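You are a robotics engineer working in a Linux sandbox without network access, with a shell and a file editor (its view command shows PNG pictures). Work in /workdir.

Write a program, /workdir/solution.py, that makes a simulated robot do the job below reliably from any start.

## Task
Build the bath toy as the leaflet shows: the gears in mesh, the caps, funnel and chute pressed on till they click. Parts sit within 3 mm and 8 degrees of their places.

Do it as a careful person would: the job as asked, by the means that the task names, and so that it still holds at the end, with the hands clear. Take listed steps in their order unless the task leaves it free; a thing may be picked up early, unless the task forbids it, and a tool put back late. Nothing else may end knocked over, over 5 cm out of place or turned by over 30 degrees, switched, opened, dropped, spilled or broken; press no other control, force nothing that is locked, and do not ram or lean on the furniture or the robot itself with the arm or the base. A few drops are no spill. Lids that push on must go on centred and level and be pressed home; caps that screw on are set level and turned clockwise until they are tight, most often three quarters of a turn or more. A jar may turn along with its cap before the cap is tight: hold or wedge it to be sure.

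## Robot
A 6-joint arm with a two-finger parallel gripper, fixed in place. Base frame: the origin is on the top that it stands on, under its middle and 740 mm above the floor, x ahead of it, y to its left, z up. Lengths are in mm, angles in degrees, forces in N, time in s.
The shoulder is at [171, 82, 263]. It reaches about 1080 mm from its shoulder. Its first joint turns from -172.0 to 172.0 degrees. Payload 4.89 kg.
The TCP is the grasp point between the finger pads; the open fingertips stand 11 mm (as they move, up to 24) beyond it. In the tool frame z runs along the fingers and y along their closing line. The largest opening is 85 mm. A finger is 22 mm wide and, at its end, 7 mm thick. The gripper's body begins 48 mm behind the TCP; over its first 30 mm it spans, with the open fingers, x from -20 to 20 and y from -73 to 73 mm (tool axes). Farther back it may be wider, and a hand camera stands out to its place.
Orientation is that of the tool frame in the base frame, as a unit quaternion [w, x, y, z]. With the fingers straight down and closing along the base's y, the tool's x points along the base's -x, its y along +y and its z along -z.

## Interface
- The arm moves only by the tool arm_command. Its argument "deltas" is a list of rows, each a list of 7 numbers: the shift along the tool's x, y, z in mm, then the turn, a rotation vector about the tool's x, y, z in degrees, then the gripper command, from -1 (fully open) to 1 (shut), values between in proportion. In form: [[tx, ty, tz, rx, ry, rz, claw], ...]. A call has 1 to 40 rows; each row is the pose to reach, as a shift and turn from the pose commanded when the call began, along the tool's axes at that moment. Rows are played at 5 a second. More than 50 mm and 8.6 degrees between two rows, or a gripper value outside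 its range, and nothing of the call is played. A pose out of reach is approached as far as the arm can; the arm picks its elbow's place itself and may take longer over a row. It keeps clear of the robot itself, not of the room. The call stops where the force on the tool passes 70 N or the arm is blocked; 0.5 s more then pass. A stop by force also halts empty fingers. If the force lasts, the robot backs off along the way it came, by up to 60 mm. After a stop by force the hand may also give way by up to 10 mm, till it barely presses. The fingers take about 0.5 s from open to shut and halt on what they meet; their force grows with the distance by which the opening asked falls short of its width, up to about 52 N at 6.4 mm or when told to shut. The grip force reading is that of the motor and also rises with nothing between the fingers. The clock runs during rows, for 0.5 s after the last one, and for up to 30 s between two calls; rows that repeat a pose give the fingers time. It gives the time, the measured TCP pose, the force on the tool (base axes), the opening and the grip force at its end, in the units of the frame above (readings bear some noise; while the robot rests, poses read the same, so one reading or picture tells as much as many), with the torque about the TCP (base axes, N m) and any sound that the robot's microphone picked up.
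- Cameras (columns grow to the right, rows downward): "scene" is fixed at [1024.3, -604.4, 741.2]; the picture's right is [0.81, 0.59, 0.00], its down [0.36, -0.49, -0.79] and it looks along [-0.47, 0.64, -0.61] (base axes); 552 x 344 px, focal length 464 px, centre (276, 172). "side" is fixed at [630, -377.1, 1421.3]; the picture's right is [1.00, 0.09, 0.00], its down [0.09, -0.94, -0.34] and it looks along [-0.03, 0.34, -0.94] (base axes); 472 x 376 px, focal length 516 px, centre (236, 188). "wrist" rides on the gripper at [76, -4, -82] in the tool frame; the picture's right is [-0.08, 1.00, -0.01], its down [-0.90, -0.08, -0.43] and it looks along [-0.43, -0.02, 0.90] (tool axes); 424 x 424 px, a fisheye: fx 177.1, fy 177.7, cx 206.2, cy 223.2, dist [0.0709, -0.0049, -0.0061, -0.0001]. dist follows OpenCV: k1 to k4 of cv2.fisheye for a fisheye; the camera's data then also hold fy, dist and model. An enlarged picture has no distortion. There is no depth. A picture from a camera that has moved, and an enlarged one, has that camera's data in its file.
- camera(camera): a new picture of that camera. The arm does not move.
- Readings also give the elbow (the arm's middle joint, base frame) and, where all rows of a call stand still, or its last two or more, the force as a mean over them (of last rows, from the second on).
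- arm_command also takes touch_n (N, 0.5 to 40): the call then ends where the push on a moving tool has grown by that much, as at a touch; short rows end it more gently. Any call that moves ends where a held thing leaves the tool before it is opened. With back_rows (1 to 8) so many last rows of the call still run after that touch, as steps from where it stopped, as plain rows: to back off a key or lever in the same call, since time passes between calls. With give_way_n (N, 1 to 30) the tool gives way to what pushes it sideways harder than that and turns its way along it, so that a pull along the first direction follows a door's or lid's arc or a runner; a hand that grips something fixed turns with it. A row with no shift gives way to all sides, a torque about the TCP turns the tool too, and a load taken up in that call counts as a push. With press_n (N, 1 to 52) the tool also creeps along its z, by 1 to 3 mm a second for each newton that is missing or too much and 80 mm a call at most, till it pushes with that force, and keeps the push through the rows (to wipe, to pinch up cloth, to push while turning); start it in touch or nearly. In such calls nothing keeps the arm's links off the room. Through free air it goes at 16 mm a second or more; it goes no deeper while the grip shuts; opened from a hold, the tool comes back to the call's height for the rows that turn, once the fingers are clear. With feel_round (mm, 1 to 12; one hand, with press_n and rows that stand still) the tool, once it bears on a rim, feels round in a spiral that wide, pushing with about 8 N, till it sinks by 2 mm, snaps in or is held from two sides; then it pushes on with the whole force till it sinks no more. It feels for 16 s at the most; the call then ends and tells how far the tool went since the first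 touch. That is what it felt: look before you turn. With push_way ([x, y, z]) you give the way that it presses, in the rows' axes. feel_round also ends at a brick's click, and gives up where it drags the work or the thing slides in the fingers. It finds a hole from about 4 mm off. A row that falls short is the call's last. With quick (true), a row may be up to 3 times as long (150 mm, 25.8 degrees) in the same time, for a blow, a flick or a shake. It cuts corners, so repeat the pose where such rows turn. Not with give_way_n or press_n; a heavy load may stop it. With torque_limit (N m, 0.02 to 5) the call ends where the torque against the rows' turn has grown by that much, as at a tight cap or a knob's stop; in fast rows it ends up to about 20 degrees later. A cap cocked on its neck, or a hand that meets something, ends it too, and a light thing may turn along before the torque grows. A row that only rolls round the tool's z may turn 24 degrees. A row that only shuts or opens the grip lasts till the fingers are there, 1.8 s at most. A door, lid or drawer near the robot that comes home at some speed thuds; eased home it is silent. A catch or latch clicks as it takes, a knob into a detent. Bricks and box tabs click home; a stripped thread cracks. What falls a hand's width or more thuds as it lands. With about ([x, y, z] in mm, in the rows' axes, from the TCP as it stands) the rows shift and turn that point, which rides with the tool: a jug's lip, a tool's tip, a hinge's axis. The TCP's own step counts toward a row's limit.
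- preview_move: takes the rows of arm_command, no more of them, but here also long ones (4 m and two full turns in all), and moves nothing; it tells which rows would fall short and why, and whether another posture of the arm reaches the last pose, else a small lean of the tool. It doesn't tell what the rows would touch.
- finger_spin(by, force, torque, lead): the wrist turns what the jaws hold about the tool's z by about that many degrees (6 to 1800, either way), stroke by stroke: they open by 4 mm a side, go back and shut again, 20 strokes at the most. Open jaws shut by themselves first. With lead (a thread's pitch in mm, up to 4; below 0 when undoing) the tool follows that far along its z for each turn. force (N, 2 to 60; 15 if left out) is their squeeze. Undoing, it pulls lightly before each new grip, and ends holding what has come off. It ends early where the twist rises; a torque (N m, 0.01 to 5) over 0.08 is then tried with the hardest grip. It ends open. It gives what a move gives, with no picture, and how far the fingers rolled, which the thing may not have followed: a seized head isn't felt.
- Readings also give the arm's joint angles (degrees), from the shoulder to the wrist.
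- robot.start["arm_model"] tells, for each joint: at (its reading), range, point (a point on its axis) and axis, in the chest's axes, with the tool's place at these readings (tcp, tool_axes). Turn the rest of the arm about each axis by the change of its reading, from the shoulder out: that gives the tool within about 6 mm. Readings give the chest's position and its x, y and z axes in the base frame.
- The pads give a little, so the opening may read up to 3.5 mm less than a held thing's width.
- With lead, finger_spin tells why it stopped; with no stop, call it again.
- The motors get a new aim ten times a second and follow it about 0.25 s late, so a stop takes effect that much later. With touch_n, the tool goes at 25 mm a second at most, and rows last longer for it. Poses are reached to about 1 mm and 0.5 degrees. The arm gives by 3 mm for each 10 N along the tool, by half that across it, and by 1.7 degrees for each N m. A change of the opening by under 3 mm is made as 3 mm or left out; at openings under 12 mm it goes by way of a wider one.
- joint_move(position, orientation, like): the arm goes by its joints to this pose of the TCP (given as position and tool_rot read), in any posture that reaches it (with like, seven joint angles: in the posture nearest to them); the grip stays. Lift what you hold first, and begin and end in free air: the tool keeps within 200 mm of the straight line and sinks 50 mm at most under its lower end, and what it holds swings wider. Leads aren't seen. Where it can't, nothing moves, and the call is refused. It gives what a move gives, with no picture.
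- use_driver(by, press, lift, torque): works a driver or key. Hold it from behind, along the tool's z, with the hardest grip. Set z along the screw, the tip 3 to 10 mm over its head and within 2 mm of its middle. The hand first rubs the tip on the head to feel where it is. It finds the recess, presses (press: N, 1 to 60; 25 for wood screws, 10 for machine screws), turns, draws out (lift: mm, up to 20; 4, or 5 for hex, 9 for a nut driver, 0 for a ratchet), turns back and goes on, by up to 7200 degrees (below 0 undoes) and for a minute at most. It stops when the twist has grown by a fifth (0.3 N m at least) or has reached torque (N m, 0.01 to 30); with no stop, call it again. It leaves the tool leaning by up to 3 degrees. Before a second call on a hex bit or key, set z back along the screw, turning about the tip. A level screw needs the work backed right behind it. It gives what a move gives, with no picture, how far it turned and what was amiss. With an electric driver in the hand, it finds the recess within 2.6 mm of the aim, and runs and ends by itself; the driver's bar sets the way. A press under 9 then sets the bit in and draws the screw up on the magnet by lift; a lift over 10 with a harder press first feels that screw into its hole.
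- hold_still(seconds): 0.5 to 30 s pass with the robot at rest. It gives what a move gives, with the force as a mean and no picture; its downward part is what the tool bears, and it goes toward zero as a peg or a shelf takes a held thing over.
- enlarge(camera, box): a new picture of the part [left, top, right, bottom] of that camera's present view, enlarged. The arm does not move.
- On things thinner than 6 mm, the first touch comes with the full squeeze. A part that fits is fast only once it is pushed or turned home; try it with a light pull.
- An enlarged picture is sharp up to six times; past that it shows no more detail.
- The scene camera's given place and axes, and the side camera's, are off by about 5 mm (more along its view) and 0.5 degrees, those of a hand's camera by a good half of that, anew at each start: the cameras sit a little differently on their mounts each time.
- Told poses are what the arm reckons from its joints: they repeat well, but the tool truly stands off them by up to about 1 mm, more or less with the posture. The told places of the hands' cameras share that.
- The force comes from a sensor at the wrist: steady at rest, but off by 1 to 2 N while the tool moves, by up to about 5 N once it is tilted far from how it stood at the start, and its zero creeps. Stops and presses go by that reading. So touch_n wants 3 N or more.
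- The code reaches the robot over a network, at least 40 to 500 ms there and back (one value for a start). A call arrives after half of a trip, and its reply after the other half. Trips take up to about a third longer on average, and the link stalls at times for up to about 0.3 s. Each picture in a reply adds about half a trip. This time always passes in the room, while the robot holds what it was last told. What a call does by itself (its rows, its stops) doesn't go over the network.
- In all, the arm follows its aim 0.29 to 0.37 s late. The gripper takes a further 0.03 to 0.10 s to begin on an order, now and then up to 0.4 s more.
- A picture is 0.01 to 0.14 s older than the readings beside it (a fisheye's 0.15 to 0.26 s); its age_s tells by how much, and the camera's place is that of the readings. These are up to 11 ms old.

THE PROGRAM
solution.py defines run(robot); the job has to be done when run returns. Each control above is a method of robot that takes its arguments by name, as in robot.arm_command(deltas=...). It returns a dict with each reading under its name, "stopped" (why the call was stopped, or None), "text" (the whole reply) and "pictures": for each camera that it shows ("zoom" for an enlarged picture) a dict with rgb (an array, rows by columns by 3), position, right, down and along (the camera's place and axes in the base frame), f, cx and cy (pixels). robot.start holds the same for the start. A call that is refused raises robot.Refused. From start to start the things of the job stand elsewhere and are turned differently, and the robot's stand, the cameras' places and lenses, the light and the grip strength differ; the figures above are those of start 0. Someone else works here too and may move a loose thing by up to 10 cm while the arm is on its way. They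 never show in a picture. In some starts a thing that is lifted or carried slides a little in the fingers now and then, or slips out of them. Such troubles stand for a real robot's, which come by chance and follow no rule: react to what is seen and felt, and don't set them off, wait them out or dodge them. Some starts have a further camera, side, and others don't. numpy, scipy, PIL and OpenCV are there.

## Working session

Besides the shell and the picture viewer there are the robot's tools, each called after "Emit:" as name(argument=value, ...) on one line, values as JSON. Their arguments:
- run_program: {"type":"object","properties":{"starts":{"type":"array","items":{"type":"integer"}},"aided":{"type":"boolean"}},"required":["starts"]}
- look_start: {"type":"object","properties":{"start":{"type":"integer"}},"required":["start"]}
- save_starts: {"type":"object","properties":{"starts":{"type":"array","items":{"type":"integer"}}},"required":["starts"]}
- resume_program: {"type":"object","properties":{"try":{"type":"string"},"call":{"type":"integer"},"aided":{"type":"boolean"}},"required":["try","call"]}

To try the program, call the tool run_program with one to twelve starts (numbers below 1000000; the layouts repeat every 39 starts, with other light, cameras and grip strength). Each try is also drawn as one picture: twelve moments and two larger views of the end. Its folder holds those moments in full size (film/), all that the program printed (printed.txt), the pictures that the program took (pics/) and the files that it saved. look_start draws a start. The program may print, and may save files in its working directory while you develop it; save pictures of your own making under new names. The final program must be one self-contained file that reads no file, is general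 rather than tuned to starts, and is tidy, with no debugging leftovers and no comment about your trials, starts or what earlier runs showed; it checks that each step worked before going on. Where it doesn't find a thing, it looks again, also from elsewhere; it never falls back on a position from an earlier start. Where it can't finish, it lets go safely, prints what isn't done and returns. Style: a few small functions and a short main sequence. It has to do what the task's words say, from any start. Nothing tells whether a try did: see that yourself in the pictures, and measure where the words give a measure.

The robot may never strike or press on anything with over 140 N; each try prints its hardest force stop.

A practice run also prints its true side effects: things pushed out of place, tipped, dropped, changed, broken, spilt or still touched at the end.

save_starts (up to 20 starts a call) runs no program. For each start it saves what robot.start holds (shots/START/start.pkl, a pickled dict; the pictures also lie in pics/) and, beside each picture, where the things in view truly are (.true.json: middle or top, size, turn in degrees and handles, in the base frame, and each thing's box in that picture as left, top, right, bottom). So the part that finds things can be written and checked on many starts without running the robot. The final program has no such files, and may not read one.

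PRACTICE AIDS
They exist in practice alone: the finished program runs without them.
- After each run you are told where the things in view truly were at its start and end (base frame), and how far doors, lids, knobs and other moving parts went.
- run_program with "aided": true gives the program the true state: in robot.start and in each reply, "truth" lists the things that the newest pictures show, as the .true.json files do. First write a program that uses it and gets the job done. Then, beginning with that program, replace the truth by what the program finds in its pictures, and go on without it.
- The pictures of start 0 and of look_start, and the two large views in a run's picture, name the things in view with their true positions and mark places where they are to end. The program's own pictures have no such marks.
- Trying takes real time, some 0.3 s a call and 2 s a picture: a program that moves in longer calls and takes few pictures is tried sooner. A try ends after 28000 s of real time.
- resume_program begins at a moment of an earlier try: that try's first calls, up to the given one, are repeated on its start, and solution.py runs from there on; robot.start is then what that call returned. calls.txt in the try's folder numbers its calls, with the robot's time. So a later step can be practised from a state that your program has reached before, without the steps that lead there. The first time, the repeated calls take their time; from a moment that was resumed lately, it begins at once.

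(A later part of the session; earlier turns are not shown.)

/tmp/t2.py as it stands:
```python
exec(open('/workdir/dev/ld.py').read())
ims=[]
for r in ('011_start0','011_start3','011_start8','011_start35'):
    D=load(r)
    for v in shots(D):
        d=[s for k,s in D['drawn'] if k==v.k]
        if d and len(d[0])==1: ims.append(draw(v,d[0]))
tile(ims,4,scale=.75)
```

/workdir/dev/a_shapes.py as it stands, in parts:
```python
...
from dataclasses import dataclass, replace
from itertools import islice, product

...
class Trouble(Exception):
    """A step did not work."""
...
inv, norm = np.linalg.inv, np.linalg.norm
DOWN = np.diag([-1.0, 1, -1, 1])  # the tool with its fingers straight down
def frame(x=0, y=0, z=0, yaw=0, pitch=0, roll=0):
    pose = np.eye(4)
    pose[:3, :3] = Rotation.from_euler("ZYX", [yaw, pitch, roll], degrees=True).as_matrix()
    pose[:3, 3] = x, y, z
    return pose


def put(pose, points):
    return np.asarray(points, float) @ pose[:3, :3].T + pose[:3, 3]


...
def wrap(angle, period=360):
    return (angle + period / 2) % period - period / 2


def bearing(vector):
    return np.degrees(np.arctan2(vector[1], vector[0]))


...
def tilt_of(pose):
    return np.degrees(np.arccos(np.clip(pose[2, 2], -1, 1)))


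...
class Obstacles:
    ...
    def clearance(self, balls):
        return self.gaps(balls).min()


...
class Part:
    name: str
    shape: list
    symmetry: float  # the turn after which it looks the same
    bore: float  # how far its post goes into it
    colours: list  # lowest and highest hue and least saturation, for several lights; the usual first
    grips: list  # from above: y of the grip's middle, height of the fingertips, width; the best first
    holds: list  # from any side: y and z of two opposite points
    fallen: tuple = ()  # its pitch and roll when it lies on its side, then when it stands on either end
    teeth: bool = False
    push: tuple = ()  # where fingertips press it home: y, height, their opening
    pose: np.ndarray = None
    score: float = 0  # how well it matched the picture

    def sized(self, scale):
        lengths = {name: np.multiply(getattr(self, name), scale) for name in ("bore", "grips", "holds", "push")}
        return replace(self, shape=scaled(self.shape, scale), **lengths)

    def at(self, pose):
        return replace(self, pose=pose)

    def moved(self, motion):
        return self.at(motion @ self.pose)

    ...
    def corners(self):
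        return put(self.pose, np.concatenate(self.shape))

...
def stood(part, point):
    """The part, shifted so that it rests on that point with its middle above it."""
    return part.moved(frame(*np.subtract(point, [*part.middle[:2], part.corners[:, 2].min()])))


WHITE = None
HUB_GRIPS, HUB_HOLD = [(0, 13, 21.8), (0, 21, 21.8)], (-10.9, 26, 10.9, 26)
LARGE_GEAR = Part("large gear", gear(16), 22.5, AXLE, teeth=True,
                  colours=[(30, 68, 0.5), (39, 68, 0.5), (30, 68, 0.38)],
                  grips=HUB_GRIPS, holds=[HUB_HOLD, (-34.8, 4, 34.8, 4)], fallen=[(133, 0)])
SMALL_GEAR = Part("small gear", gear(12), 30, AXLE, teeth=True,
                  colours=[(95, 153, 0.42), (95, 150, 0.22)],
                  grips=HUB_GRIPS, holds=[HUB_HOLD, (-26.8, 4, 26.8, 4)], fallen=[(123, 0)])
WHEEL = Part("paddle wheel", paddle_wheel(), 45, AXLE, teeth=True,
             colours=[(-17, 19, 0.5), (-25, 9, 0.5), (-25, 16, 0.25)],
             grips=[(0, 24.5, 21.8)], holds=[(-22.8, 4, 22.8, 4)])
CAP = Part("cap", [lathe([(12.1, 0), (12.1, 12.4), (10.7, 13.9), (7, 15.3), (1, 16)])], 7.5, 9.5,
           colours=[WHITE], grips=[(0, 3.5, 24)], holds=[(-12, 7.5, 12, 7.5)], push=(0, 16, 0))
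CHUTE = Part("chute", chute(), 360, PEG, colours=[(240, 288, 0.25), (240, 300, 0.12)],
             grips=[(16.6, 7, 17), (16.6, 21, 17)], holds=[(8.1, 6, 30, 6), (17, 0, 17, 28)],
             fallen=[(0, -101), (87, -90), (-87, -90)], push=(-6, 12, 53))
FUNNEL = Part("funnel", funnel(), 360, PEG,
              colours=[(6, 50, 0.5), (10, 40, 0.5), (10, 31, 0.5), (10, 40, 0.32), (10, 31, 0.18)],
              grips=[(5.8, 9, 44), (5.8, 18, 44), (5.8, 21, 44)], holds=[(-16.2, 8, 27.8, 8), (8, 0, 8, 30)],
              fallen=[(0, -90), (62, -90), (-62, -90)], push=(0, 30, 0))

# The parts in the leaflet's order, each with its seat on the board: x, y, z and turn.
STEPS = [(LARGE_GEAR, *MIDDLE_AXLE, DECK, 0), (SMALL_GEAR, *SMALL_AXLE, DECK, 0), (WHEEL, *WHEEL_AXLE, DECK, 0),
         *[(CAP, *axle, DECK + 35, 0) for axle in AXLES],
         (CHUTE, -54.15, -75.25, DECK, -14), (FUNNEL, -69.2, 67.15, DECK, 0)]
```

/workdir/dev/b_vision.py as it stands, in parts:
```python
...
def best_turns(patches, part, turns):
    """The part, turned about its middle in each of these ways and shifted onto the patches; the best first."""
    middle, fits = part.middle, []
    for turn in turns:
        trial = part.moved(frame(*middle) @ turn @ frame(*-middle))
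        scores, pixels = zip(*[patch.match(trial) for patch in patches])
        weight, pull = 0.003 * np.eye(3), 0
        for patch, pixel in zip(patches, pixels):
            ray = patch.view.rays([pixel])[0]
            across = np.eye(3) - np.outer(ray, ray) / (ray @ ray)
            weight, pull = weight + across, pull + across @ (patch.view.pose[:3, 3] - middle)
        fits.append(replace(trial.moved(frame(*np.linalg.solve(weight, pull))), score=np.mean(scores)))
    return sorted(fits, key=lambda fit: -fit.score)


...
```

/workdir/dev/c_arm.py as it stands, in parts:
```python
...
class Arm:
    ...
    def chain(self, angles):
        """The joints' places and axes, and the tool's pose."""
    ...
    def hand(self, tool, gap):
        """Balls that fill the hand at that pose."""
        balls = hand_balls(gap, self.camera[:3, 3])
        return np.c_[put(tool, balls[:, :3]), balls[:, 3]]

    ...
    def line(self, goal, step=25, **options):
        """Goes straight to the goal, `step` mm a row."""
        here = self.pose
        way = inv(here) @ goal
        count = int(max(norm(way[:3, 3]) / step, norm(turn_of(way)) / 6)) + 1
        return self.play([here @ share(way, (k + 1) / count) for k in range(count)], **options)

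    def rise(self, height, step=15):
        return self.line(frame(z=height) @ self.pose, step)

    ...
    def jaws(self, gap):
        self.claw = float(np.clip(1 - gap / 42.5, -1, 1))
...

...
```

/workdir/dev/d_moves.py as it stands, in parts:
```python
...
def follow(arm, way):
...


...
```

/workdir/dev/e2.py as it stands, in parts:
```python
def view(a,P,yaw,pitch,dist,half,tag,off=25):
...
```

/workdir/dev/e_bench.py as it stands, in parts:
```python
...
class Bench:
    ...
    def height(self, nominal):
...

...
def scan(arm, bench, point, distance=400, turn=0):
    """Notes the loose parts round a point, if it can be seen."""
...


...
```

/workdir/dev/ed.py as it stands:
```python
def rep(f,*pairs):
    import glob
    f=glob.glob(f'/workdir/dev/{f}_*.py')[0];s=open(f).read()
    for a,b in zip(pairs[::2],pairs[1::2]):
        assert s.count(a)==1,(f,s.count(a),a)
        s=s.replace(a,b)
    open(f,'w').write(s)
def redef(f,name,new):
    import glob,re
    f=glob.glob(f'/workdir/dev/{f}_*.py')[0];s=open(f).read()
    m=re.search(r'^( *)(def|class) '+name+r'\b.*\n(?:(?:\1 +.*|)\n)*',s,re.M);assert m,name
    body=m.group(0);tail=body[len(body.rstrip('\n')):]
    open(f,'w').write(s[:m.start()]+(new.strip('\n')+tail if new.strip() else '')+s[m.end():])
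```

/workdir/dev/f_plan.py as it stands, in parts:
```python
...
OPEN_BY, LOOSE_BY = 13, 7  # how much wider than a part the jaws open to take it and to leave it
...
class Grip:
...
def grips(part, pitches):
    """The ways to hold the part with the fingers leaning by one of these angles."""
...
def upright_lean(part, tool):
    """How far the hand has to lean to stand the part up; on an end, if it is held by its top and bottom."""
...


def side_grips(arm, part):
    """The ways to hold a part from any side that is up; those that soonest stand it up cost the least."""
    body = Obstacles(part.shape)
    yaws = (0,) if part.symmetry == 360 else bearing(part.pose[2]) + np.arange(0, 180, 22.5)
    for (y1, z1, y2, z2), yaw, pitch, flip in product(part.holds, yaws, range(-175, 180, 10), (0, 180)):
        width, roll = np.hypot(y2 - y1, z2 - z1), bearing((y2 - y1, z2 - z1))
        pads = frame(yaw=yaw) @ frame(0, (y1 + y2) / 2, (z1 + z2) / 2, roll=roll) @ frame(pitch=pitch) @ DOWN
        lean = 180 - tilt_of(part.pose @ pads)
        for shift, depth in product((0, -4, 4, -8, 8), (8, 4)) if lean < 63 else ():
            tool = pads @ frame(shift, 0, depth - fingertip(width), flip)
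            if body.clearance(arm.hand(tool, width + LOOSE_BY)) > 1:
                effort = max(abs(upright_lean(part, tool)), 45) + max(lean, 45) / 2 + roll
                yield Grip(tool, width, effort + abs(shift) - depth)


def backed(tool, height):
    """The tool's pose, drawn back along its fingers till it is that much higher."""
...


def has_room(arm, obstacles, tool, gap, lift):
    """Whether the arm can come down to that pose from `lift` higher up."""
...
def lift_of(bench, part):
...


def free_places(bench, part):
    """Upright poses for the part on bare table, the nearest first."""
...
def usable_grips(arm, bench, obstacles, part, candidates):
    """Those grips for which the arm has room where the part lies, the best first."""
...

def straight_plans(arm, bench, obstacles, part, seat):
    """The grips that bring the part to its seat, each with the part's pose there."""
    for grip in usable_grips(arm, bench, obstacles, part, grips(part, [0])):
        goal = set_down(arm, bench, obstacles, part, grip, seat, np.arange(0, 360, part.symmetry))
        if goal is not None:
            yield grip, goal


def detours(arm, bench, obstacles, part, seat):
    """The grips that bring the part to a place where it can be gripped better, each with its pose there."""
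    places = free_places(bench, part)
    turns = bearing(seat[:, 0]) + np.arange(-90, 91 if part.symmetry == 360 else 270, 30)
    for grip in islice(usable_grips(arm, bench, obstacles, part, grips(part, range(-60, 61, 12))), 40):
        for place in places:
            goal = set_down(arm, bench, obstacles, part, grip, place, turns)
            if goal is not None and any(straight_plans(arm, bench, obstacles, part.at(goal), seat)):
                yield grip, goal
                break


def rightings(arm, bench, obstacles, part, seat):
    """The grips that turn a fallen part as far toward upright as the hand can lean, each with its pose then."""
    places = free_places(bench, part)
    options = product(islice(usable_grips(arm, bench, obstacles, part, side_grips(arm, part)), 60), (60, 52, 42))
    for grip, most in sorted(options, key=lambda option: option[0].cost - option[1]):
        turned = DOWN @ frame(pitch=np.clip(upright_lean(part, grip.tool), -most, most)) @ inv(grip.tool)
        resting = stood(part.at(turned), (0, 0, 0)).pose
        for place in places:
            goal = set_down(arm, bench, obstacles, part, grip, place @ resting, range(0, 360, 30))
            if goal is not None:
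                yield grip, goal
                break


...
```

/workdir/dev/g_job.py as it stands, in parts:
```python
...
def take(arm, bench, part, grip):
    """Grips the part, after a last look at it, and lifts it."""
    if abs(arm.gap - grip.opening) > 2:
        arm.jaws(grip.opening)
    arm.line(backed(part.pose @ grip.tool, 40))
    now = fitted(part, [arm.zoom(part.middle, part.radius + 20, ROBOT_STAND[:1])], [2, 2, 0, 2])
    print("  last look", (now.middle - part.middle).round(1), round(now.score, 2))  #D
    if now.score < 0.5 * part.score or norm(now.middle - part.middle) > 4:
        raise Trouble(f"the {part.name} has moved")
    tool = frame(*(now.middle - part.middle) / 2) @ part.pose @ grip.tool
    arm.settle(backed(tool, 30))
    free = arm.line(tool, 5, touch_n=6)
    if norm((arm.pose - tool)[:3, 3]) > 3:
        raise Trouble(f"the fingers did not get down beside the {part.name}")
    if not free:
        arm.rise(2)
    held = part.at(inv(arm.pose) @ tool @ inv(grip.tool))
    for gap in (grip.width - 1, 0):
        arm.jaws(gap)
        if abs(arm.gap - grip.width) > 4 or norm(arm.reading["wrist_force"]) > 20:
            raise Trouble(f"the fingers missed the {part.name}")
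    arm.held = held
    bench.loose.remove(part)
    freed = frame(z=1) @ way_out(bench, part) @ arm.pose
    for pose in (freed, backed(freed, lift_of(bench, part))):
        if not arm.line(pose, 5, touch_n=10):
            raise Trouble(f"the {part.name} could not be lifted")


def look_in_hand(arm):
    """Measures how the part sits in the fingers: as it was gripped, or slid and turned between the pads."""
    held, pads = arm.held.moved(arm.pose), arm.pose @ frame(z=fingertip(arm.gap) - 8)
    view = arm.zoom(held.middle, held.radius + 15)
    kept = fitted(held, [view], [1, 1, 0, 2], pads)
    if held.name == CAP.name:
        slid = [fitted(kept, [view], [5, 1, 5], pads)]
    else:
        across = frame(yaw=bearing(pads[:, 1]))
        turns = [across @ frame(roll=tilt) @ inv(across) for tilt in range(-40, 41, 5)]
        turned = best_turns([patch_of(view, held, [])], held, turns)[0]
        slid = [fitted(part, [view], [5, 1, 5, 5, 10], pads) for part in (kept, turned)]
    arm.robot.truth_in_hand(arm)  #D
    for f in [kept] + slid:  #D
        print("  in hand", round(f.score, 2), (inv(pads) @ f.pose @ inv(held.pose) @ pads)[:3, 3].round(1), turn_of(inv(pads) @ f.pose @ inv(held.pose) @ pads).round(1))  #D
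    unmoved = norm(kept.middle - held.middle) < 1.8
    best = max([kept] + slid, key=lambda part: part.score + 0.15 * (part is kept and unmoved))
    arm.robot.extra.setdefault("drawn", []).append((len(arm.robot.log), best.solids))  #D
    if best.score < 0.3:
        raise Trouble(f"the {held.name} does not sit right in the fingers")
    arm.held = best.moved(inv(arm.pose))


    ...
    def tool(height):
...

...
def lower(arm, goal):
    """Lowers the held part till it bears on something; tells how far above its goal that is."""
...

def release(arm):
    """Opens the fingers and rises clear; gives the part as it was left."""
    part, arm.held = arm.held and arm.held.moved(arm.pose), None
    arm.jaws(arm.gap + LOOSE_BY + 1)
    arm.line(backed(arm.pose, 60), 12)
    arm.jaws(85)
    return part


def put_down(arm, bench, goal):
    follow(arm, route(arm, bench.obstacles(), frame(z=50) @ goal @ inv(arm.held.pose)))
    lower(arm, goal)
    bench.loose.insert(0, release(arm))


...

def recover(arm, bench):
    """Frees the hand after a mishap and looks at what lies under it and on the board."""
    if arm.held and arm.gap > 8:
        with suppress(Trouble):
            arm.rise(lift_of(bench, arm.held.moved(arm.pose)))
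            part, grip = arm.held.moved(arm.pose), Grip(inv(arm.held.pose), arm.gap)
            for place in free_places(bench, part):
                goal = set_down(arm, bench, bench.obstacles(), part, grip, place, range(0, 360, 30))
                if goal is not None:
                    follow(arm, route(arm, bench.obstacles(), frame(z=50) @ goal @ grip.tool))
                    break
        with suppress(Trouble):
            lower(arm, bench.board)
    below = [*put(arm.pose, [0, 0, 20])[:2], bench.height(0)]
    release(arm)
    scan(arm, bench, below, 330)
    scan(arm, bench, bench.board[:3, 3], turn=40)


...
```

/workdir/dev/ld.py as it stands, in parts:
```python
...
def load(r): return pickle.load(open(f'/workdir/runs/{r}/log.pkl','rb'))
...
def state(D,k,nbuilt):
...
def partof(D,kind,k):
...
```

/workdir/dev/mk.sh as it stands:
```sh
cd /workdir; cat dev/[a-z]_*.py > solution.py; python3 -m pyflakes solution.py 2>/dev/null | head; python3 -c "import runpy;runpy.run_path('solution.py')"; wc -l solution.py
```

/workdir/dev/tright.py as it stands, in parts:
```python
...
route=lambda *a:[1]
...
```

```bash
cd /workdir && cat > /tmp/e.py <<'E'
exec(open('/workdir/dev/ed.py').read())
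rep('a','holds: list  # from any side: y and z of two opposite points','holds: list  # from any side: two opposite points',
'(-10.9, 26, 10.9, 26)','across(10.9, 26)',
'(-34.8, 4, 34.8, 4)','across(34.8, 4)','(-26.8, 4, 26.8, 4)','across(26.8, 4)','(-22.8, 4, 22.8, 4)','across(22.8, 4)','(-12, 7.5, 12, 7.5)','across(12, 7.5)',
'''grips=[(16.6, 7, 17), (16.6, 21, 17)], holds=[(8.1, 6, 30, 6), (17, 0, 17, 28)],
             fallen=[(0, -101), (87, -90), (-87, -90)], push=(-6, 12, 53))''',
'''grips=[(16.6, 7, 17), (16.6, 21, 17)], holds=[[(x - 9.5, 0, 6), (x + 9.5, 0, 6)] for x in (-30, 30)],
             fallen=[(0, -101)], push=(-6, 12, 53))''',
'''grips=[(5.8, 9, 44), (5.8, 18, 44), (5.8, 21, 44)], holds=[(-16.2, 8, 27.8, 8), (8, 0, 8, 30)],
''','''grips=[(5.8, 9, 44), (5.8, 18, 44), (5.8, 21, 44)],
              holds=[[(0, -16.2, 8), (0, 27.8, 8)], [(0, 8, 0), (0, 8, 30)]],
''',
'''WHITE = None
''','''def across(radius, height):
    return [(0, -radius, height), (0, radius, height)]


WHITE = None
''',
'from itertools import islice, product','from itertools import chain, islice, product')
rep('b','''            across = np.eye(3) - np.outer(ray, ray) / (ray @ ray)
            weight, pull = weight + across, pull + across @ (patch.view.pose[:3, 3] - middle)''','''            off_ray = np.eye(3) - np.outer(ray, ray) / (ray @ ray)
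            weight, pull = weight + off_ray, pull + off_ray @ (patch.view.pose[:3, 3] - middle)''')
rep('f','''    for (y1, z1, y2, z2), yaw, pitch, flip in product(part.holds, yaws, range(-175, 180, 10), (0, 180)):
        width, roll = np.hypot(y2 - y1, z2 - z1), bearing((y2 - y1, z2 - z1))
        pads = frame(yaw=yaw) @ frame(0, (y1 + y2) / 2, (z1 + z2) / 2, roll=roll) @ frame(pitch=pitch) @ DOWN
''','''    for (a, b), yaw, pitch, flip in product(part.holds, yaws, range(-175, 180, 10), (0, 180)):
        x, y, z = b - a
        width, roll = norm(b - a), bearing((np.hypot(x, y), z))
        pads = frame(yaw=yaw) @ frame(*(a + b) / 2, bearing((y, -x)), roll=roll) @ frame(pitch=pitch) @ DOWN
''')
redef('f','set_down','''
def set_downs(arm, bench, obstacles, part, grip, place, turns=range(0, 360, 30)):
    """The part's poses at that place, in those of the turns that leave the arm room."""
    def roll(goal):
        tools = [pose @ grip.tool for pose in (part.pose, goal)]
        return abs(wrap(np.subtract(*[bearing(tool[:, 1]) - bearing(tool[:, 3]) for tool in tools])))

    lift = lift_of(bench, part.at(place))
    goals = sorted([frame(*place[:3, 3], turn) @ frame(*-place[:3, 3]) @ place for turn in turns], key=roll)
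    return (goal for goal in goals if has_room(arm, obstacles, goal @ grip.tool, grip.width + LOOSE_BY, lift))
''')
redef('f','straight_plans','''
def straight_plans(arm, bench, obstacles, part, seat):
    """The grips that bring the part to its seat, each with the part's pose there."""
    for grip in usable_grips(arm, bench, obstacles, part, grips(part, [0])):
        yield from zip([grip], set_downs(arm, bench, obstacles, part, grip, seat, np.arange(0, 360, part.symmetry)))
''')
redef('f','detours','''
def detours(arm, bench, obstacles, part, seat):
    """The grips that bring the part to a place where it can be gripped better, each with its pose there."""
    places = free_places(bench, part)
    turns = bearing(seat[:, 0]) + np.arange(-90, 91 if part.symmetry == 360 else 270, 30)
    for grip in islice(usable_grips(arm, bench, obstacles, part, grips(part, range(-60, 61, 12))), 40):
        goals = (goal for place in places for goal in islice(set_downs(arm, bench, obstacles, part, grip, place, turns), 1))
        yield from zip([grip], (goal for goal in goals if any(straight_plans(arm, bench, obstacles, part.at(goal), seat))))
''')
redef('f','rightings','''
def rightings(arm, bench, obstacles, part, seat):
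    """The grips that turn a fallen part as far toward upright as the hand can lean, each with its pose then."""
    places = free_places(bench, part)
    options = product(islice(usable_grips(arm, bench, obstacles, part, side_grips(arm, part)), 60), (60, 52, 42))
    for grip, most in sorted(options, key=lambda option: option[0].cost - option[1]):
        turned = DOWN @ frame(pitch=np.clip(upright_lean(part, grip.tool), -most, most)) @ inv(grip.tool)
        resting = stood(part.at(turned), (0, 0, 0)).pose
        goals = (goal for place in places for goal in set_downs(arm, bench, obstacles, part, grip, place @ resting))
        yield from zip([grip], goals)
''')
rep('g','now.score < 0.5 * part.score or','now.score < 0.35 * part.score or',
'''        across = frame(yaw=bearing(pads[:, 1]))
        turns = [across @ frame(roll=tilt) @ inv(across) for tilt in range(-40, 41, 5)]''','''        hinge = frame(yaw=bearing(pads[:, 1]))
        turns = [hinge @ frame(roll=tilt) @ inv(hinge) for tilt in range(-40, 41, 5)]''',
'''    release(arm)
    return home''','''    release(arm, bench)
    return home''')
redef('g','release','''
def release(arm, bench):
    """Opens the fingers and draws back, straight up if there is no room behind; gives the part as it was left."""
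    part, arm.held = arm.held and arm.held.moved(arm.pose), None
    arm.jaws(arm.gap + LOOSE_BY + 1)
    roomy = has_room(arm, bench.obstacles(), backed(arm.pose, 50), arm.gap, 10)
    arm.line(backed(arm.pose, 60) if roomy else frame(z=60) @ arm.pose, 12)
    arm.jaws(85)
    return part
''')
redef('g','put_down','''
def put_down(arm, bench, goal, planned=True):
    """Sets the held part down at a planned goal, else the same way up on any free place."""
    obstacles, part, grip = bench.obstacles(), arm.held.moved(arm.pose), Grip(inv(arm.held.pose), arm.gap)
    resting = stood(part.at(goal), (0, 0, 0)).pose
    others = [set_downs(arm, bench, obstacles, part, grip, place @ resting) for place in free_places(bench, part)]
    for pose in islice(chain([goal] * planned, *others), 25):
        if way := route(arm, obstacles, frame(z=50) @ pose @ grip.tool):
            follow(arm, way)
            lower(arm, pose)
            return bench.loose.insert(0, release(arm, bench))
    raise Trouble(f"there is no way to a free place for the {part.name}")
''')
redef('g','recover','''
def recover(arm, bench):
    """Frees the hand after a mishap and looks at what lies under it and on the board."""
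    if arm.held and arm.gap > 8:
        with suppress(Trouble):
            arm.rise(lift_of(bench, arm.held.moved(arm.pose)))
            carry_off(arm, bench, arm.pose @ arm.held.pose)
        with suppress(Trouble):
            lower(arm, bench.board)
    below = [*put(arm.pose, [0, 0, 20])[:2], bench.height(0)]
    release(arm, bench)
    scan(arm, bench, below, 330)
    scan(arm, bench, bench.board[:3, 3], turn=40)
''')
redef('g','put_down','''
def carry_off(arm, bench, like, planned=()):
    """Carries the held part to above a planned pose, else to any free place, as far tilted as `like`."""
    obstacles, part, grip = bench.obstacles(), arm.held.moved(arm.pose), Grip(inv(arm.held.pose), arm.gap)
    resting = stood(part.at(like), (0, 0, 0)).pose
    others = [set_downs(arm, bench, obstacles, part, grip, place @ resting) for place in free_places(bench, part)]
    for goal in islice(chain(planned, *others), 25):
        if way := route(arm, obstacles, frame(z=50) @ goal @ grip.tool):
            follow(arm, way)
            return goal
    raise Trouble(f"there is no way to a free place for the {part.name}")
''')
rep('g','''        put_down(arm, bench, goal)
''','''        lower(arm, carry_off(arm, bench, goal, [goal]))
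        bench.loose.insert(0, release(arm, bench))
''')
E
python3 /tmp/e.py; sed -i 's/put_down(arm, bench, goal); bench/lower(arm, carry_off(arm, bench, goal, [goal])); bench.loose.insert(0, release(arm, bench)); bench/; s/goal = set_down(\(.*\))$/goal = next(set_downs(\1), None)/' dev/tip.txt; sh dev/mk.sh; cat > /tmp/t1.py <<'E'
exec(open('/workdir/dev/ld.py').read())
D=load('026_start23')
for k0 in (700,734):
    arm,b=state(D,k0,6);p=partof(D,CHUTE,k0);b.loose=[p];st=STEPS[6];seat=b.board@frame(*np.multiply(st[1:4],b.scale),st[4])
    ob=b.obstacles(but=p)
    sg=list(side_grips(arm,p));ug=list(usable_grips(arm,b,ob,p,sg))
    print(k0,len(sg),len(ug),sorted({(round(g.width),round(180-tilt_of(p.pose@g.tool)),round(upright_lean(p,g.tool))) for g in sg}))
    print('   usable',sorted({(round(g.width),round(180-tilt_of(p.pose@g.tool)),round(upright_lean(p,g.tool))) for g in ug}))
    print('   clear',np.sort([ob.clearance(arm.hand(p.pose@g.tool,g.opening)) for g in sg])[-10:])
    for g,goal in islice(rightings(arm,b,ob,p,seat),5): print('    ',round(g.width),round(180-tilt_of(p.pose@g.tool)),round(180-tilt_of(goal@g.tool)),goal[2,:3])
E
python3 /tmp/t1.py; cat dev/tright.py
```

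```text
1407 solution.py
700 180 124 [(19, 4, -105), (19, 4, 105), (19, 6, -95), (19, 6, 95), (19, 14, -115), (19, 14, 115), (19, 16, -85), (19, 16, 85), (19, 24, -125), (19, 24, 125), (19, 26, -75), (19, 26, 75), (19, 34, -135), (19, 34, 135), (19, 36, -65), (19, 36, 65), (19, 44, -145), (19, 44, 145), (19, 46, -55), (19, 46, 55), (19, 54, -155), (19, 54, 155), (19, 56, -45), (19, 56, 45)]
   usable [(19, 4, -105), (19, 4, 105), (19, 6, -95), (19, 6, 95), (19, 14, -115), (19, 14, 115), (19, 16, -85), (19, 16, 85), (19, 24, -125), (19, 24, 125), (19, 26, -75), (19, 26, 75), (19, 36, -65), (19, 36, 65), (19, 46, -55), (19, 46, 55), (19, 56, -45)]
   clear [26.07 26.12 26.13 26.13 26.16 26.16 26.16 26.18 26.18 26.18]
     19 36 52 [ 0.   -0.22  0.97]
     19 36 52 [ 0.   -0.22  0.97]
     19 26 60 [ 0.   -0.26  0.97]
     19 26 60 [ 0.   -0.26  0.97]
     19 46 42 [-0.   -0.22  0.97]
734 40 0 [(19, 25, -165), (19, 25, 165), (19, 35, -175), (19, 35, 175), (19, 45, -175), (19, 45, 175), (19, 55, -165), (19, 55, 165)]
   usable []
   clear [-0.16 -0.16  0.51  0.51  0.59  0.59  2.13  2.13  2.21  2.21]
exec(open('/workdir/dev/ld.py').read())
D=load('020_start22')
arm,b=state(D,70,0)
P, R = lambda a: frame(pitch=a), lambda a: frame(roll=a)
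route=lambda *a:[1]
for kind,A in [(CAP,P(90)),(CAP,P(180)),(LARGE_GEAR,P(133)),(SMALL_GEAR,P(123)),(LARGE_GEAR,P(180)),(WHEEL,P(157)),(WHEEL,P(27)),(CHUTE,R(-101)),(CHUTE,R(138)),(CHUTE,P(180)),(FUNNEL,R(-90)),(FUNNEL,R(90)),(FUNNEL,P(180)),(FUNNEL,P(130))]:
    k=kind.sized(b.scale);p=k.at(frame(700,-200,b.height(0)-k.at(A).corners[:,2].min(),float(sys.argv[1]))@A);b.loose=[p]
    st=[s for s in STEPS if s[0] is kind][0];seat=b.board@frame(*np.multiply(st[1:4],b.scale),st[4]);t=time.time()
    try:
        g,goal,_=choose_grip(arm,b,p,seat);print(p.name,turn_of(A).round(),'w',round(g.width),'pick',round(180-tilt_of(p.pose@g.tool)),'put',round(180-tilt_of(goal@g.tool)),'tilt',round(tilt_of(goal)),'closing z',(goal@g.tool)[2,1].round(2),round(time.time()-t,1))
    except Trouble as e: print(p.name,turn_of(A).round(),e)
```

```bash
cd /workdir && for y in 0 90 180 270; do (OMP_NUM_THREADS=1 python3 dev/tright.py $y > /tmp/r$y.txt 2>&1 &) ; done; sleep 75; for y in 0 90 180 270; do echo == $y; cat /tmp/r$y.txt | cut -c1-90; done; nproc
```

```text
== 0
cap [ 0. 90.  0.] w 23 pick 30 put 60 tilt 0 closing z 0.0 0.7
cap [  0. 180.   0.] w 23 pick 55 put 42 tilt 83 closing z 0.0 12.1
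large gear [  0. 133.   0.] w 68 pick 43 put 60 tilt 35 closing z -0.0 5.5
small gear [  0. 123.   0.] w 52 pick 38 put 60 tilt 25 closing z -0.0 5.5
large gear [  0. 180.   0.] w 68 pick 45 put 60 tilt 75 closing z 0.0 6.6
paddle wheel [  0. 157.   0.] w 44 pick 44 put 60 tilt 55 closing z -0.0 2.4
paddle wheel [ 0. 27.  0.] w 21 pick 27 put 0 tilt 0 closing z 0.0 0.1
chute [-101.   -0.   -0.] w 18 pick 36 put 52 tilt 13 closing z 0.0 5.5
chute [138.   0.   0.] the chute can't be gripped where it lies
chute [  0. 180.   0.] w 18 pick 45 put 60 tilt 75 closing z 0.0 1.1
funnel [-90.   0.   0.] w 29 pick 35 put 27 tilt 90 closing z 0.0 1.0
funnel [90.  0.  0.] w 29 pick 45 put 60 tilt 90 closing z 0.0 1.4
funnel [  0. 180.   0.] w 43 pick 45 put 60 tilt 75 closing z -0.0 1.2
funnel [  0. 130.   0.] w 43 pick 35 put 60 tilt 35 closing z 0.0 0.8
== 90
cap [ 0. 90.  0.] w 23 pick 54 put 36 tilt 0 closing z 0.0 0.5
cap [  0. 180.   0.] w 23 pick 55 put 42 tilt 83 closing z -0.0 12.0
large gear [  0. 133.   0.] w 21 pick 58 put 52 tilt 23 closing z -0.0 5.4
small gear [  0. 123.   0.] w 21 pick 58 put 52 tilt 13 closing z -0.0 5.0
large gear [  0. 180.   0.] w 68 pick 45 put 60 tilt 75 closing z -0.0 6.7
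paddle wheel [  0. 157.   0.] w 44 pick 52 put 60 tilt 45 closing z 0.0 2.9
paddle wheel [ 0. 27.  0.] w 21 pick 27 put 0 tilt 0 closing z 0.0 0.1
chute [-101.   -0.   -0.] w 18 pick 36 put 52 tilt 13 closing z 0.0 4.4
chute [138.   0.   0.] the chute can't be gripped where it lies
chute [  0. 180.   0.] w 18 pick 35 put 60 tilt 85 closing z 0.0 1.4
funnel [-90.   0.   0.] w 29 pick 45 put 17 tilt 90 closing z -0.0 1.1
funnel [90.  0.  0.] w 29 pick 45 put 60 tilt 90 closing z 0.0 1.1
funnel [  0. 180.   0.] w 43 pick 45 put 60 tilt 75 closing z 0.0 1.0
funnel [  0. 130.   0.] w 43 pick 55 put 60 tilt 15 closing z 0.0 0.9
== 180
cap [ 0. 90.  0.] w 23 pick 42 put 48 tilt 0 closing z 0.0 0.5
cap [  0. 180.   0.] w 23 pick 55 put 42 tilt 83 closing z 0.0 11.9
large gear [  0. 133.   0.] w 21 pick 48 put 52 tilt 33 closing z -0.0 5.0
small gear [  0. 123.   0.] w 21 pick 48 put 52 tilt 23 closing z -0.0 6.2
large gear [  0. 180.   0.] w 68 pick 45 put 60 tilt 75 closing z 0.0 6.8
paddle wheel [  0. 157.   0.] w 44 pick 44 put 60 tilt 55 closing z 0.0 2.8
paddle wheel [ 0. 27.  0.] w 21 pick 27 put 0 tilt 0 closing z 0.0 0.1
chute [-101.   -0.   -0.] w 18 pick 36 put 52 tilt 13 closing z 0.0 3.7
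chute [138.   0.   0.] the chute can't be gripped where it lies
chute [  0. 180.   0.] w 18 pick 45 put 60 tilt 75 closing z 0.0 1.4
funnel [-90.   0.   0.] w 29 pick 35 put 27 tilt 90 closing z 0.0 1.2
funnel [90.  0.  0.] w 29 pick 55 put 52 tilt 90 closing z 0.0 1.5
funnel [  0. 180.   0.] w 43 pick 45 put 60 tilt 75 closing z 0.0 1.5
funnel [  0. 130.   0.] w 43 pick 45 put 60 tilt 25 closing z -0.0 0.9
== 270
cap [ 0. 90.  0.] w 23 pick 42 put 48 tilt 0 closing z 0.0 0.5
cap [  0. 180.   0.] w 23 pick 55 put 42 tilt 83 closing z -0.0 11.9
large gear [  0. 133.   0.] w 68 pick 48 put 60 tilt 25 closing z -0.0 4.3
small gear [  0. 123.   0.] w 21 pick 48 put 60 tilt 15 closing z 0.0 4.7
large gear [  0. 180.   0.] w 68 pick 45 put 60 tilt 75 closing z -0.0 6.7
paddle wheel [  0. 157.   0.] w 44 pick 52 put 60 tilt 45 closing z 0.0 2.6
paddle wheel [ 0. 27.  0.] w 21 pick 27 put 0 tilt 0 closing z 0.0 0.1
chute [-101.   -0.   -0.] w 18 pick 36 put 52 tilt 13 closing z 0.0 2.0
chute [138.   0.   0.] the chute can't be gripped where it lies
chute [  0. 180.   0.] w 18 pick 45 put 52 tilt 83 closing z 0.0 1.5
funnel [-90.   0.   0.] w 29 pick 45 put 17 tilt 90 closing z 0.0 1.2
funnel [90.  0.  0.] w 29 pick 45 put 60 tilt 90 closing z 0.0 1.2
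funnel [  0. 180.   0.] w 43 pick 45 put 60 tilt 75 closing z 0.0 1.6
funnel [  0. 130.   0.] w 43 pick 45 put 60 tilt 25 closing z -0.0 1.4
2
```

```bash
cd /workdir && cat > /tmp/e.py <<'E'
exec(open('/workdir/dev/ed.py').read())
rep('a','''grips=[(16.6, 7, 17), (16.6, 21, 17)], holds=[[(x - 9.5, 0, 6), (x + 9.5, 0, 6)] for x in (-30, 30)],
''','''grips=[(16.6, 7, 17), (16.6, 21, 17)],
             holds=[[(x - 9.5, 0, z), (x + 9.5, 0, z)] for z in (6, 3) for x in (-30, 30)],
''')
E
python3 /tmp/e.py; sed 's/^for kind,A in \[.*/for kind,A in [(CHUTE,R(138))]:/' dev/tright.py > /tmp/t2.py; for y in 0 90 180 270; do OMP_NUM_THREADS=1 python3 /tmp/t2.py $y; done; sh dev/mk.sh
```

```text
chute [138.   0.   0.] the chute can't be gripped where it lies
chute [138.   0.   0.] the chute can't be gripped where it lies
chute [138.   0.   0.] the chute can't be gripped where it lies
chute [138.   0.   0.] the chute can't be gripped where it lies
1408 solution.py
```

```bash
cd /workdir && cat > /tmp/t1.py <<'E'
exec(open('/workdir/dev/ld.py').read())
D=load('020_start22')
arm,b=state(D,70,0);A=frame(roll=138);k=CHUTE.sized(b.scale)
for yaw in (0,90,180,270):
    p=k.at(frame(700,-200,b.height(0)-k.at(A).corners[:,2].min(),yaw)@A);b.loose=[p];ob=b.obstacles(but=p)
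    sg=list(side_grips(arm,p));ug=list(usable_grips(arm,b,ob,p,sg))
    print(len(sg),len(ug),sorted({(round(180-tilt_of(p.pose@g.tool)),round(upright_lean(p,g.tool)),round(float(ob.clearance(arm.hand(p.pose@g.tool,g.opening))),1)) for g in sg}))
    print('   usable',sorted({(round(g.width),round(180-tilt_of(p.pose@g.tool)),round(upright_lean(p,g.tool))) for g in ug}))
E
python3 /tmp/t1.py
```

```text
76 16 [(7, -145, 7.7), (7, 145, 7.7), (17, -155, 1.3), (17, -155, 5.1), (17, 155, 1.3), (17, 155, 5.1), (27, -165, -3.2), (27, -165, -1.0), (27, -165, 0.4), (27, -165, 2.6), (27, 165, -3.2), (27, 165, -1.0), (27, 165, 0.4), (27, 165, 2.6), (37, -175, -5.1), (37, -175, -3.0), (37, -175, -1.9), (37, -175, 0.2), (37, 175, -5.1), (37, 175, -3.0), (37, 175, -1.9), (37, 175, 0.2), (47, -175, -6.7), (47, -175, -4.6), (47, -175, -4.0), (47, -175, -1.8), (47, 175, -6.8), (47, 175, -4.7), (47, 175, -4.1), (47, 175, -2.0), (57, -165, -7.9), (57, -165, -5.7), (57, -165, -3.5), (57, 165, -32.4), (57, 165, -30.3), (57, 165, -30.2), (57, 165, -28.1)]
   usable [(18, 7, -145), (18, 7, 145), (18, 17, -155), (18, 17, 155), (18, 27, -165), (18, 27, 165)]
76 16 [(7, -145, 7.7), (7, 145, 7.7), (17, -155, 1.3), (17, -155, 5.1), (17, 155, 1.3), (17, 155, 5.1), (27, -165, -3.2), (27, -165, -1.0), (27, -165, 0.4), (27, -165, 2.6), (27, 165, -3.2), (27, 165, -1.0), (27, 165, 0.4), (27, 165, 2.6), (37, -175, -5.1), (37, -175, -3.0), (37, -175, -2.1), (37, -175, -1.9), (37, -175, -0.6), (37, -175, 0.2), (37, 175, -5.1), (37, 175, -3.0), (37, 175, -1.9), (37, 175, 0.2), (47, -175, -6.7), (47, -175, -4.6), (47, -175, -4.0), (47, -175, -1.8), (47, 175, -24.3), (47, 175, -22.1), (47, 175, -21.6), (47, 175, -19.4), (57, -165, -21.2), (57, -165, -20.6), (57, -165, -20.0), (57, -165, -19.2), (57, -165, -19.0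), (57, -165, -18.1), (57, -165, -17.2), (57, 165, -32.4), (57, 165, -30.3), (57, 165, -30.2), (57, 165, -28.1)]
   usable [(18, 7, -145), (18, 7, 145), (18, 17, -155), (18, 17, 155), (18, 27, -165), (18, 27, 165)]
76 16 [(7, -145, 7.7), (7, 145, 7.7), (17, -155, 1.3), (17, -155, 5.1), (17, 155, 1.3), (17, 155, 5.1), (27, -165, -3.2), (27, -165, -1.0), (27, -165, 0.4), (27, -165, 2.6), (27, 165, -3.2), (27, 165, -1.0), (27, 165, 0.4), (27, 165, 2.6), (37, -175, -5.1), (37, -175, -3.0), (37, -175, -1.9), (37, -175, 0.2), (37, 175, -5.1), (37, 175, -3.0), (37, 175, -1.9), (37, 175, 0.2), (47, -175, -6.7), (47, -175, -4.6), (47, -175, -4.0), (47, -175, -1.8), (47, 175, -6.8), (47, 175, -4.7), (47, 175, -4.1), (47, 175, -2.0), (57, -165, -7.9), (57, -165, -5.7), (57, -165, -3.5), (57, 165, -32.4), (57, 165, -30.3), (57, 165, -30.2), (57, 165, -28.1)]
   usable [(18, 7, -145), (18, 7, 145), (18, 17, -155), (18, 17, 155), (18, 27, -165), (18, 27, 165)]
76 16 [(7, -145, 7.7), (7, 145, 7.7), (17, -155, 1.3), (17, -155, 5.1), (17, 155, 1.3), (17, 155, 5.1), (27, -165, -3.2), (27, -165, -1.0), (27, -165, 0.4), (27, -165, 2.6), (27, 165, -3.2), (27, 165, -1.0), (27, 165, 0.4), (27, 165, 2.6), (37, -175, -5.1), (37, -175, -3.0), (37, -175, -1.9), (37, -175, 0.2), (37, 175, -5.1), (37, 175, -3.0), (37, 175, -1.9), (37, 175, 0.2), (47, -175, -6.7), (47, -175, -4.6), (47, -175, -4.0), (47, -175, -1.8), (47, 175, -6.8), (47, 175, -4.7), (47, 175, -4.1), (47, 175, -2.0), (57, -165, -7.9), (57, -165, -5.7), (57, -165, -3.5), (57, 165, -32.4), (57, 165, -30.3), (57, 165, -30.2), (57, 165, -28.1)]
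   usable [(18, 7, -145), (18, 7, 145), (18, 17, -155), (18, 17, 155), (18, 27, -165), (18, 27, 165)]
```

```bash
cd /workdir && cat > /tmp/e.py <<'E'
exec(open('/workdir/dev/ed.py').read())
redef('f','rightings','''
def rightings(arm, bench, obstacles, part, seat):
    """The grips that turn a fallen part toward upright, the long way round if need be, each with its pose then."""
    places = free_places(bench, part)
    options = product(islice(usable_grips(arm, bench, obstacles, part, side_grips(arm, part)), 60), (60, 52, 42, -60))
    for grip, most in sorted(options, key=lambda option: option[0].cost - option[1]):
        lean = upright_lean(part, grip.tool)
        turned = DOWN @ frame(pitch=np.sign(lean) * min(abs(lean), most)) @ inv(grip.tool)
        resting = stood(part.at(turned), (0, 0, 0)).pose
        goals = (goal for place in places for goal in set_downs(arm, bench, obstacles, part, grip, place @ resting))
        yield from zip([grip], goals)
''')
E
python3 /tmp/e.py; for y in 0 90 180 270; do OMP_NUM_THREADS=1 python3 /tmp/t2.py $y; done; sh dev/mk.sh
```

```text
chute [138.   0.   0.] w 18 pick 7 put 60 tilt 155 closing z 0.0 2.2
chute [138.   0.   0.] w 18 pick 7 put 60 tilt 155 closing z 0.0 2.2
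chute [138.   0.   0.] w 18 pick 7 put 60 tilt 155 closing z 0.0 2.2
chute [138.   0.   0.] w 18 pick 7 put 60 tilt 155 closing z 0.0 2.2
1409 solution.py
```

Emit:
run_program(starts=[19,24,25,26,27,28,29,31], aided=true)

```text
start 19: the program ran to its end; ended at 724 s after 532 calls; force stops 0; side effects: none; picture: runs/027_start19/film.png
truly, at the start (base frame, mm): paddle wheel middle [311.0, 705.0, 16.0], turned -104.0 degrees; large gear middle [368.0, 211.0, 16.0], turned 49.0 degrees; small gear middle [482.0, 89.0, 16.0], turned -162.0 degrees; hub cap middle [375.0, 355.0, 6.0], turned 68.0 degrees; hub cap middle [206.0, 492.0, 6.0], turned -54.0 degrees; hub cap middle [163.0, 388.0, 6.0], turned -49.0 degrees; toy funnel middle [278.0, 827.0, 14.0], turned -171.0 degrees; water chute middle [177.0, 623.0, 13.0], turned 110.0 degrees; leaflet middle [631.0, 541.0, 126.0], turned -112.0 degrees
truly, at the end (base frame, mm): paddle wheel middle [349.0, 548.0, 34.0], turned -96.0 degrees; large gear middle [327.0, 498.0, 34.0], turned 85.0 degrees; small gear middle [366.0, 454.0, 34.0], turned -127.0 degrees; hub cap middle [349.0, 547.0, 61.0], turned 81.0 degrees; hub cap middle [326.0, 498.0, 61.0], turned -61.0 degrees; hub cap middle [365.0, 454.0, 61.0], turned -61.0 degrees; toy funnel middle [421.0, 562.0, 32.0], turned -96.0 degrees; water chute middle [280.0, 557.0, 31.0], turned -96.0 degrees; leaflet middle [631.0, 541.0, 126.0], turned -112.0 degrees
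Trying again: stopped in row 11: the held thing left the tool; the commanded pose is now the measured one
Trying again: the chute does not go over its post
The bath toy is built. cpu 18

start 24: the program ran to its end; ended at 707 s after 448 calls; force stops 0; side effects: none; picture: runs/027_start24/film.png
truly, at the start (base frame, mm): paddle wheel middle [275.0, -793.0, 13.0], turned 107.0 degrees; large gear middle [369.0, -706.0, 13.0], turned -71.0 degrees; small gear middle [297.0, -340.0, 13.0], turned 109.0 degrees; hub cap middle [273.0, -700.0, 4.0], turned 138.0 degrees; hub cap middle [414.0, -511.0, 4.0], turned 114.0 degrees; hub cap middle [94.0, -488.0, 4.0], turned 17.0 degrees; toy funnel middle [193.0, -894.0, 11.0], turned -88.0 degrees; water chute middle [456.0, -375.0, 10.0], turned -132.0 degrees; leaflet middle [-56.0, -487.0, 136.0], turned 95.0 degrees
truly, at the end (base frame, mm): paddle wheel middle [282.0, -588.0, 29.0], turned 93.0 degrees; large gear middle [295.0, -541.0, 29.0], turned -63.0 degrees; small gear middle [254.0, -508.0, 29.0], turned 92.0 degrees; hub cap middle [254.0, -507.0, 53.0], turned 142.0 degrees; hub cap middle [282.0, -588.0, 53.0], turned 105.0 degrees; hub cap middle [295.0, -541.0, 53.0], turned 34.0 degrees; toy funnel middle [220.0, -612.0, 27.0], turned 93.0 degrees; water chute middle [345.0, -587.0, 27.0], turned 93.0 degrees; leaflet middle [-56.0, -487.0, 136.0], turned 95.0 degrees
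The bath toy is built. cpu 19

start 25: the program ran to its end; ended at 748 s after 558 calls; force stops 0; side effects: none; picture: runs/027_start25/film.png
truly, at the start (base frame, mm): paddle wheel middle [887.0, -118.0, 10.0], turned 27.0 degrees; large gear middle [632.0, 30.0, 10.0], turned 86.0 degrees; small gear middle [342.0, 74.0, 10.0], turned 123.0 degrees; hub cap middle [886.0, -209.0, 1.0], turned -179.0 degrees; hub cap middle [473.0, 40.0, 1.0], turned -81.0 degrees; hub cap middle [520.0, -5.0, 1.0], turned 44.0 degrees; toy funnel middle [281.0, -255.0, 8.0], turned -107.0 degrees; water chute middle [788.0, -121.0, 7.0], turned -67.0 degrees
truly, at the end (base frame, mm): paddle wheel middle [604.0, -141.0, 28.0], turned 0.0 degrees; large gear middle [552.0, -125.0, 28.0], turned 69.0 degrees; small gear middle [515.0, -169.0, 28.0], turned 74.0 degrees; hub cap middle [515.0, -169.0, 55.0], turned -130.0 degrees; hub cap middle [603.0, -141.0, 54.0], turned -109.0 degrees; hub cap middle [552.0, -126.0, 54.0], turned 29.0 degrees; toy funnel middle [626.0, -210.0, 26.0], turned -180.0 degrees; water chute middle [605.0, -73.0, 25.0], turned -180.0 degrees; leaflet middle [653.0, -467.0, 124.0], turned 175.0 degrees
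Trying again: the cap has moved
Trying again: stopped in row 20: the held thing left the tool; the commanded pose is now the measured one
Trying again: stopped in row 11: the held thing left the tool; the commanded pose is now the measured one
The bath toy is built. cpu 17

start 26: the program ran to its end; ended at 927 s after 538 calls; force stops 0; side effects: none; picture: runs/027_start26/film.png
truly, at the start (base frame, mm): paddle wheel middle [685.0, -342.0, 15.0], turned -88.0 degrees; large gear middle [909.0, -30.0, 15.0], turned -104.0 degrees; small gear middle [368.0, -117.0, 15.0], turned 6.0 degrees; hub cap middle [710.0, 72.0, 7.0], turned 10.0 degrees; hub cap middle [936.0, -204.0, 7.0], turned -32.0 degrees; hub cap middle [1012.0, -187.0, 7.0], turned 168.0 degrees; toy funnel middle [340.0, 205.0, 13.0], turned 10.0 degrees; water chute middle [439.0, 69.0, 13.0], turned -56.0 degrees; leaflet middle [809.0, 223.0, 139.0], turned -32.0 degrees
truly, at the end (base frame, mm): paddle wheel middle [586.0, -49.0, 32.0], turned -87.0 degrees; large gear middle [618.0, -87.0, 32.0], turned -103.0 degrees; small gear middle [669.0, -73.0, 32.0], turned 2.0 degrees; hub cap middle [586.0, -49.0, 57.0], turned 3.0 degrees; hub cap middle [617.0, -87.0, 57.0], turned -29.0 degrees; hub cap middle [669.0, -73.0, 57.0], turned 180.0 degrees; toy funnel middle [603.0, 16.0, 31.0], turned -33.0 degrees; water chute middle [550.0, -101.0, 30.0], turned -33.0 degrees; leaflet middle [809.0, 223.0, 139.0], turned -32.0 degrees
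Trying again: the small gear could not be lifted
Trying again: stopped in row 6: the held thing left the tool; the commanded pose is now the measured one
The bath toy is built. cpu 23

start 27: the program ran to its end; ended at 7 s after 2 calls; force stops 0; side effects: none; picture: runs/027_start27/film.png
truly, at the start (base frame, mm): paddle wheel middle [455.0, -141.0, 9.0], turned 108.0 degrees; large gear middle [225.0, -481.0, 9.0], turned -146.0 degrees; small gear middle [680.0, -424.0, 9.0], turned 102.0 degrees; hub cap middle [422.0, -465.0, 0.0], turned -11.0 degrees; hub cap middle [633.0, -194.0, 0.0], turned -4.0 degrees; hub cap middle [640.0, -260.0, 0.0], turned 72.0 degrees; toy funnel middle [132.0, -351.0, 7.0], turned -37.0 degrees; water chute middle [230.0, -189.0, 6.0], turned -106.0 degrees; leaflet middle [450.0, 49.0, 120.0], turned -5.0 degrees
truly, at the end (base frame, mm): paddle wheel middle [455.0, -141.0, 9.0], turned 108.0 degrees; large gear middle [225.0, -481.0, 9.0], turned -146.0 degrees; small gear middle [680.0, -424.0, 9.0], turned 102.0 degrees; hub cap middle [422.0, -465.0, 0.0], turned -11.0 degrees; hub cap middle [633.0, -194.0, 0.0], turned -4.0 degrees; hub cap middle [640.0, -260.0, 0.0], turned 72.0 degrees; toy funnel middle [132.0, -351.0, 7.0], turned -37.0 degrees; water chute middle [230.0, -189.0, 6.0], turned -106.0 degrees; leaflet middle [450.0, 49.0, 120.0], turned -5.0 degrees
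Not done: large gear, small gear, paddle wheel, cap, cap, cap, chute, funnel (there is no clear way to a place to look from). cpu 3

start 28: the program ran to its end; ended at 701 s after 449 calls; force stops 0; side effects: none; picture: runs/027_start28/film.png
truly, at the start (base frame, mm): paddle wheel middle [156.0, -391.0, 17.0], turned 115.0 degrees; large gear middle [662.0, -76.0, 17.0], turned 26.0 degrees; small gear middle [335.0, -260.0, 17.0], turned -57.0 degrees; hub cap middle [651.0, -329.0, 7.0], turned -12.0 degrees; hub cap middle [177.0, -285.0, 7.0], turned 151.0 degrees; hub cap middle [189.0, -50.0, 7.0], turned 150.0 degrees; toy funnel middle [768.0, -460.0, 15.0], turned -110.0 degrees; water chute middle [668.0, -265.0, 14.0], turned 176.0 degrees; leaflet middle [430.0, -572.0, 134.0], turned -180.0 degrees
truly, at the end (base frame, mm): paddle wheel middle [531.0, -259.0, 36.0], turned -180.0 degrees; large gear middle [478.0, -242.0, 36.0], turned 4.0 degrees; small gear middle [437.0, -287.0, 36.0], turned -63.0 degrees; hub cap middle [477.0, -241.0, 64.0], turned -14.0 degrees; hub cap middle [437.0, -287.0, 64.0], turned 178.0 degrees; hub cap middle [531.0, -259.0, 64.0], turned 133.0 degrees; toy funnel middle [554.0, -332.0, 34.0], turned -179.0 degrees; water chute middle [533.0, -186.0, 33.0], turned 179.0 degrees; leaflet middle [430.0, -572.0, 134.0], turned -180.0 degrees
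The bath toy is built. cpu 16

start 29: the program ran to its end; ended at 723 s after 452 calls; force stops 0; side effects: none; picture: runs/027_start29/film.png
truly, at the start (base frame, mm): paddle wheel middle [482.0, -546.0, 10.0], turned 73.0 degrees; large gear middle [24.0, -425.0, 10.0], turned 12.0 degrees; small gear middle [232.0, -231.0, 10.0], turned -13.0 degrees; hub cap middle [121.0, -475.0, 1.0], turned -39.0 degrees; hub cap middle [473.0, -362.0, 1.0], turned 112.0 degrees; hub cap middle [239.0, -306.0, 1.0], turned -11.0 degrees; toy funnel middle [647.0, -483.0, 8.0], turned 49.0 degrees; water chute middle [583.0, -281.0, 7.0], turned -87.0 degrees; leaflet middle [228.0, -702.0, 117.0], turned 152.0 degrees
truly, at the end (base frame, mm): paddle wheel middle [388.0, -483.0, 27.0], turned 55.0 degrees; large gear middle [355.0, -444.0, 27.0], turned 35.0 degrees; small gear middle [302.0, -459.0, 27.0], turned -30.0 degrees; hub cap middle [355.0, -443.0, 52.0], turned -10.0 degrees; hub cap middle [302.0, -459.0, 52.0], turned 94.0 degrees; hub cap middle [388.0, -482.0, 52.0], turned -13.0 degrees; toy funnel middle [371.0, -549.0, 25.0], turned 148.0 degrees; water chute middle [424.0, -428.0, 24.0], turned 148.0 degrees; leaflet middle [228.0, -702.0, 117.0], turned 152.0 degrees
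The bath toy is built. cpu 16

start 31: the program ran to its end; ended at 609 s after 471 calls; force stops 0; side effects: none; picture: runs/027_start31/film.png
truly, at the start (base frame, mm): paddle wheel middle [616.0, -348.0, 10.0], turned -39.0 degrees; large gear middle [719.0, -131.0, 10.0], turned -71.0 degrees; small gear middle [426.0, -409.0, 10.0], turned 168.0 degrees; hub cap middle [627.0, -176.0, 2.0], turned -107.0 degrees; hub cap middle [404.0, -8.0, 2.0], turned 81.0 degrees; hub cap middle [288.0, -23.0, 2.0], turned 74.0 degrees; toy funnel middle [766.0, -392.0, 8.0], turned -136.0 degrees; water chute middle [295.0, -330.0, 7.0], turned -52.0 degrees
truly, at the end (base frame, mm): paddle wheel middle [524.0, -237.0, 28.0], turned -69.0 degrees; large gear middle [477.0, -215.0, 28.0], turned -96.0 degrees; small gear middle [435.0, -252.0, 28.0], turned 174.0 degrees; hub cap middle [477.0, -215.0, 54.0], turned -120.0 degrees; hub cap middle [524.0, -236.0, 54.0], turned 58.0 degrees; hub cap middle [435.0, -253.0, 54.0], turned 50.0 degrees; toy funnel middle [538.0, -305.0, 26.0], turned 174.0 degrees; water chute middle [533.0, -170.0, 25.0], turned 174.0 degrees; leaflet middle [519.0, -566.0, 136.0], turned 175.0 degrees
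The bath toy is built. cpu 15
```

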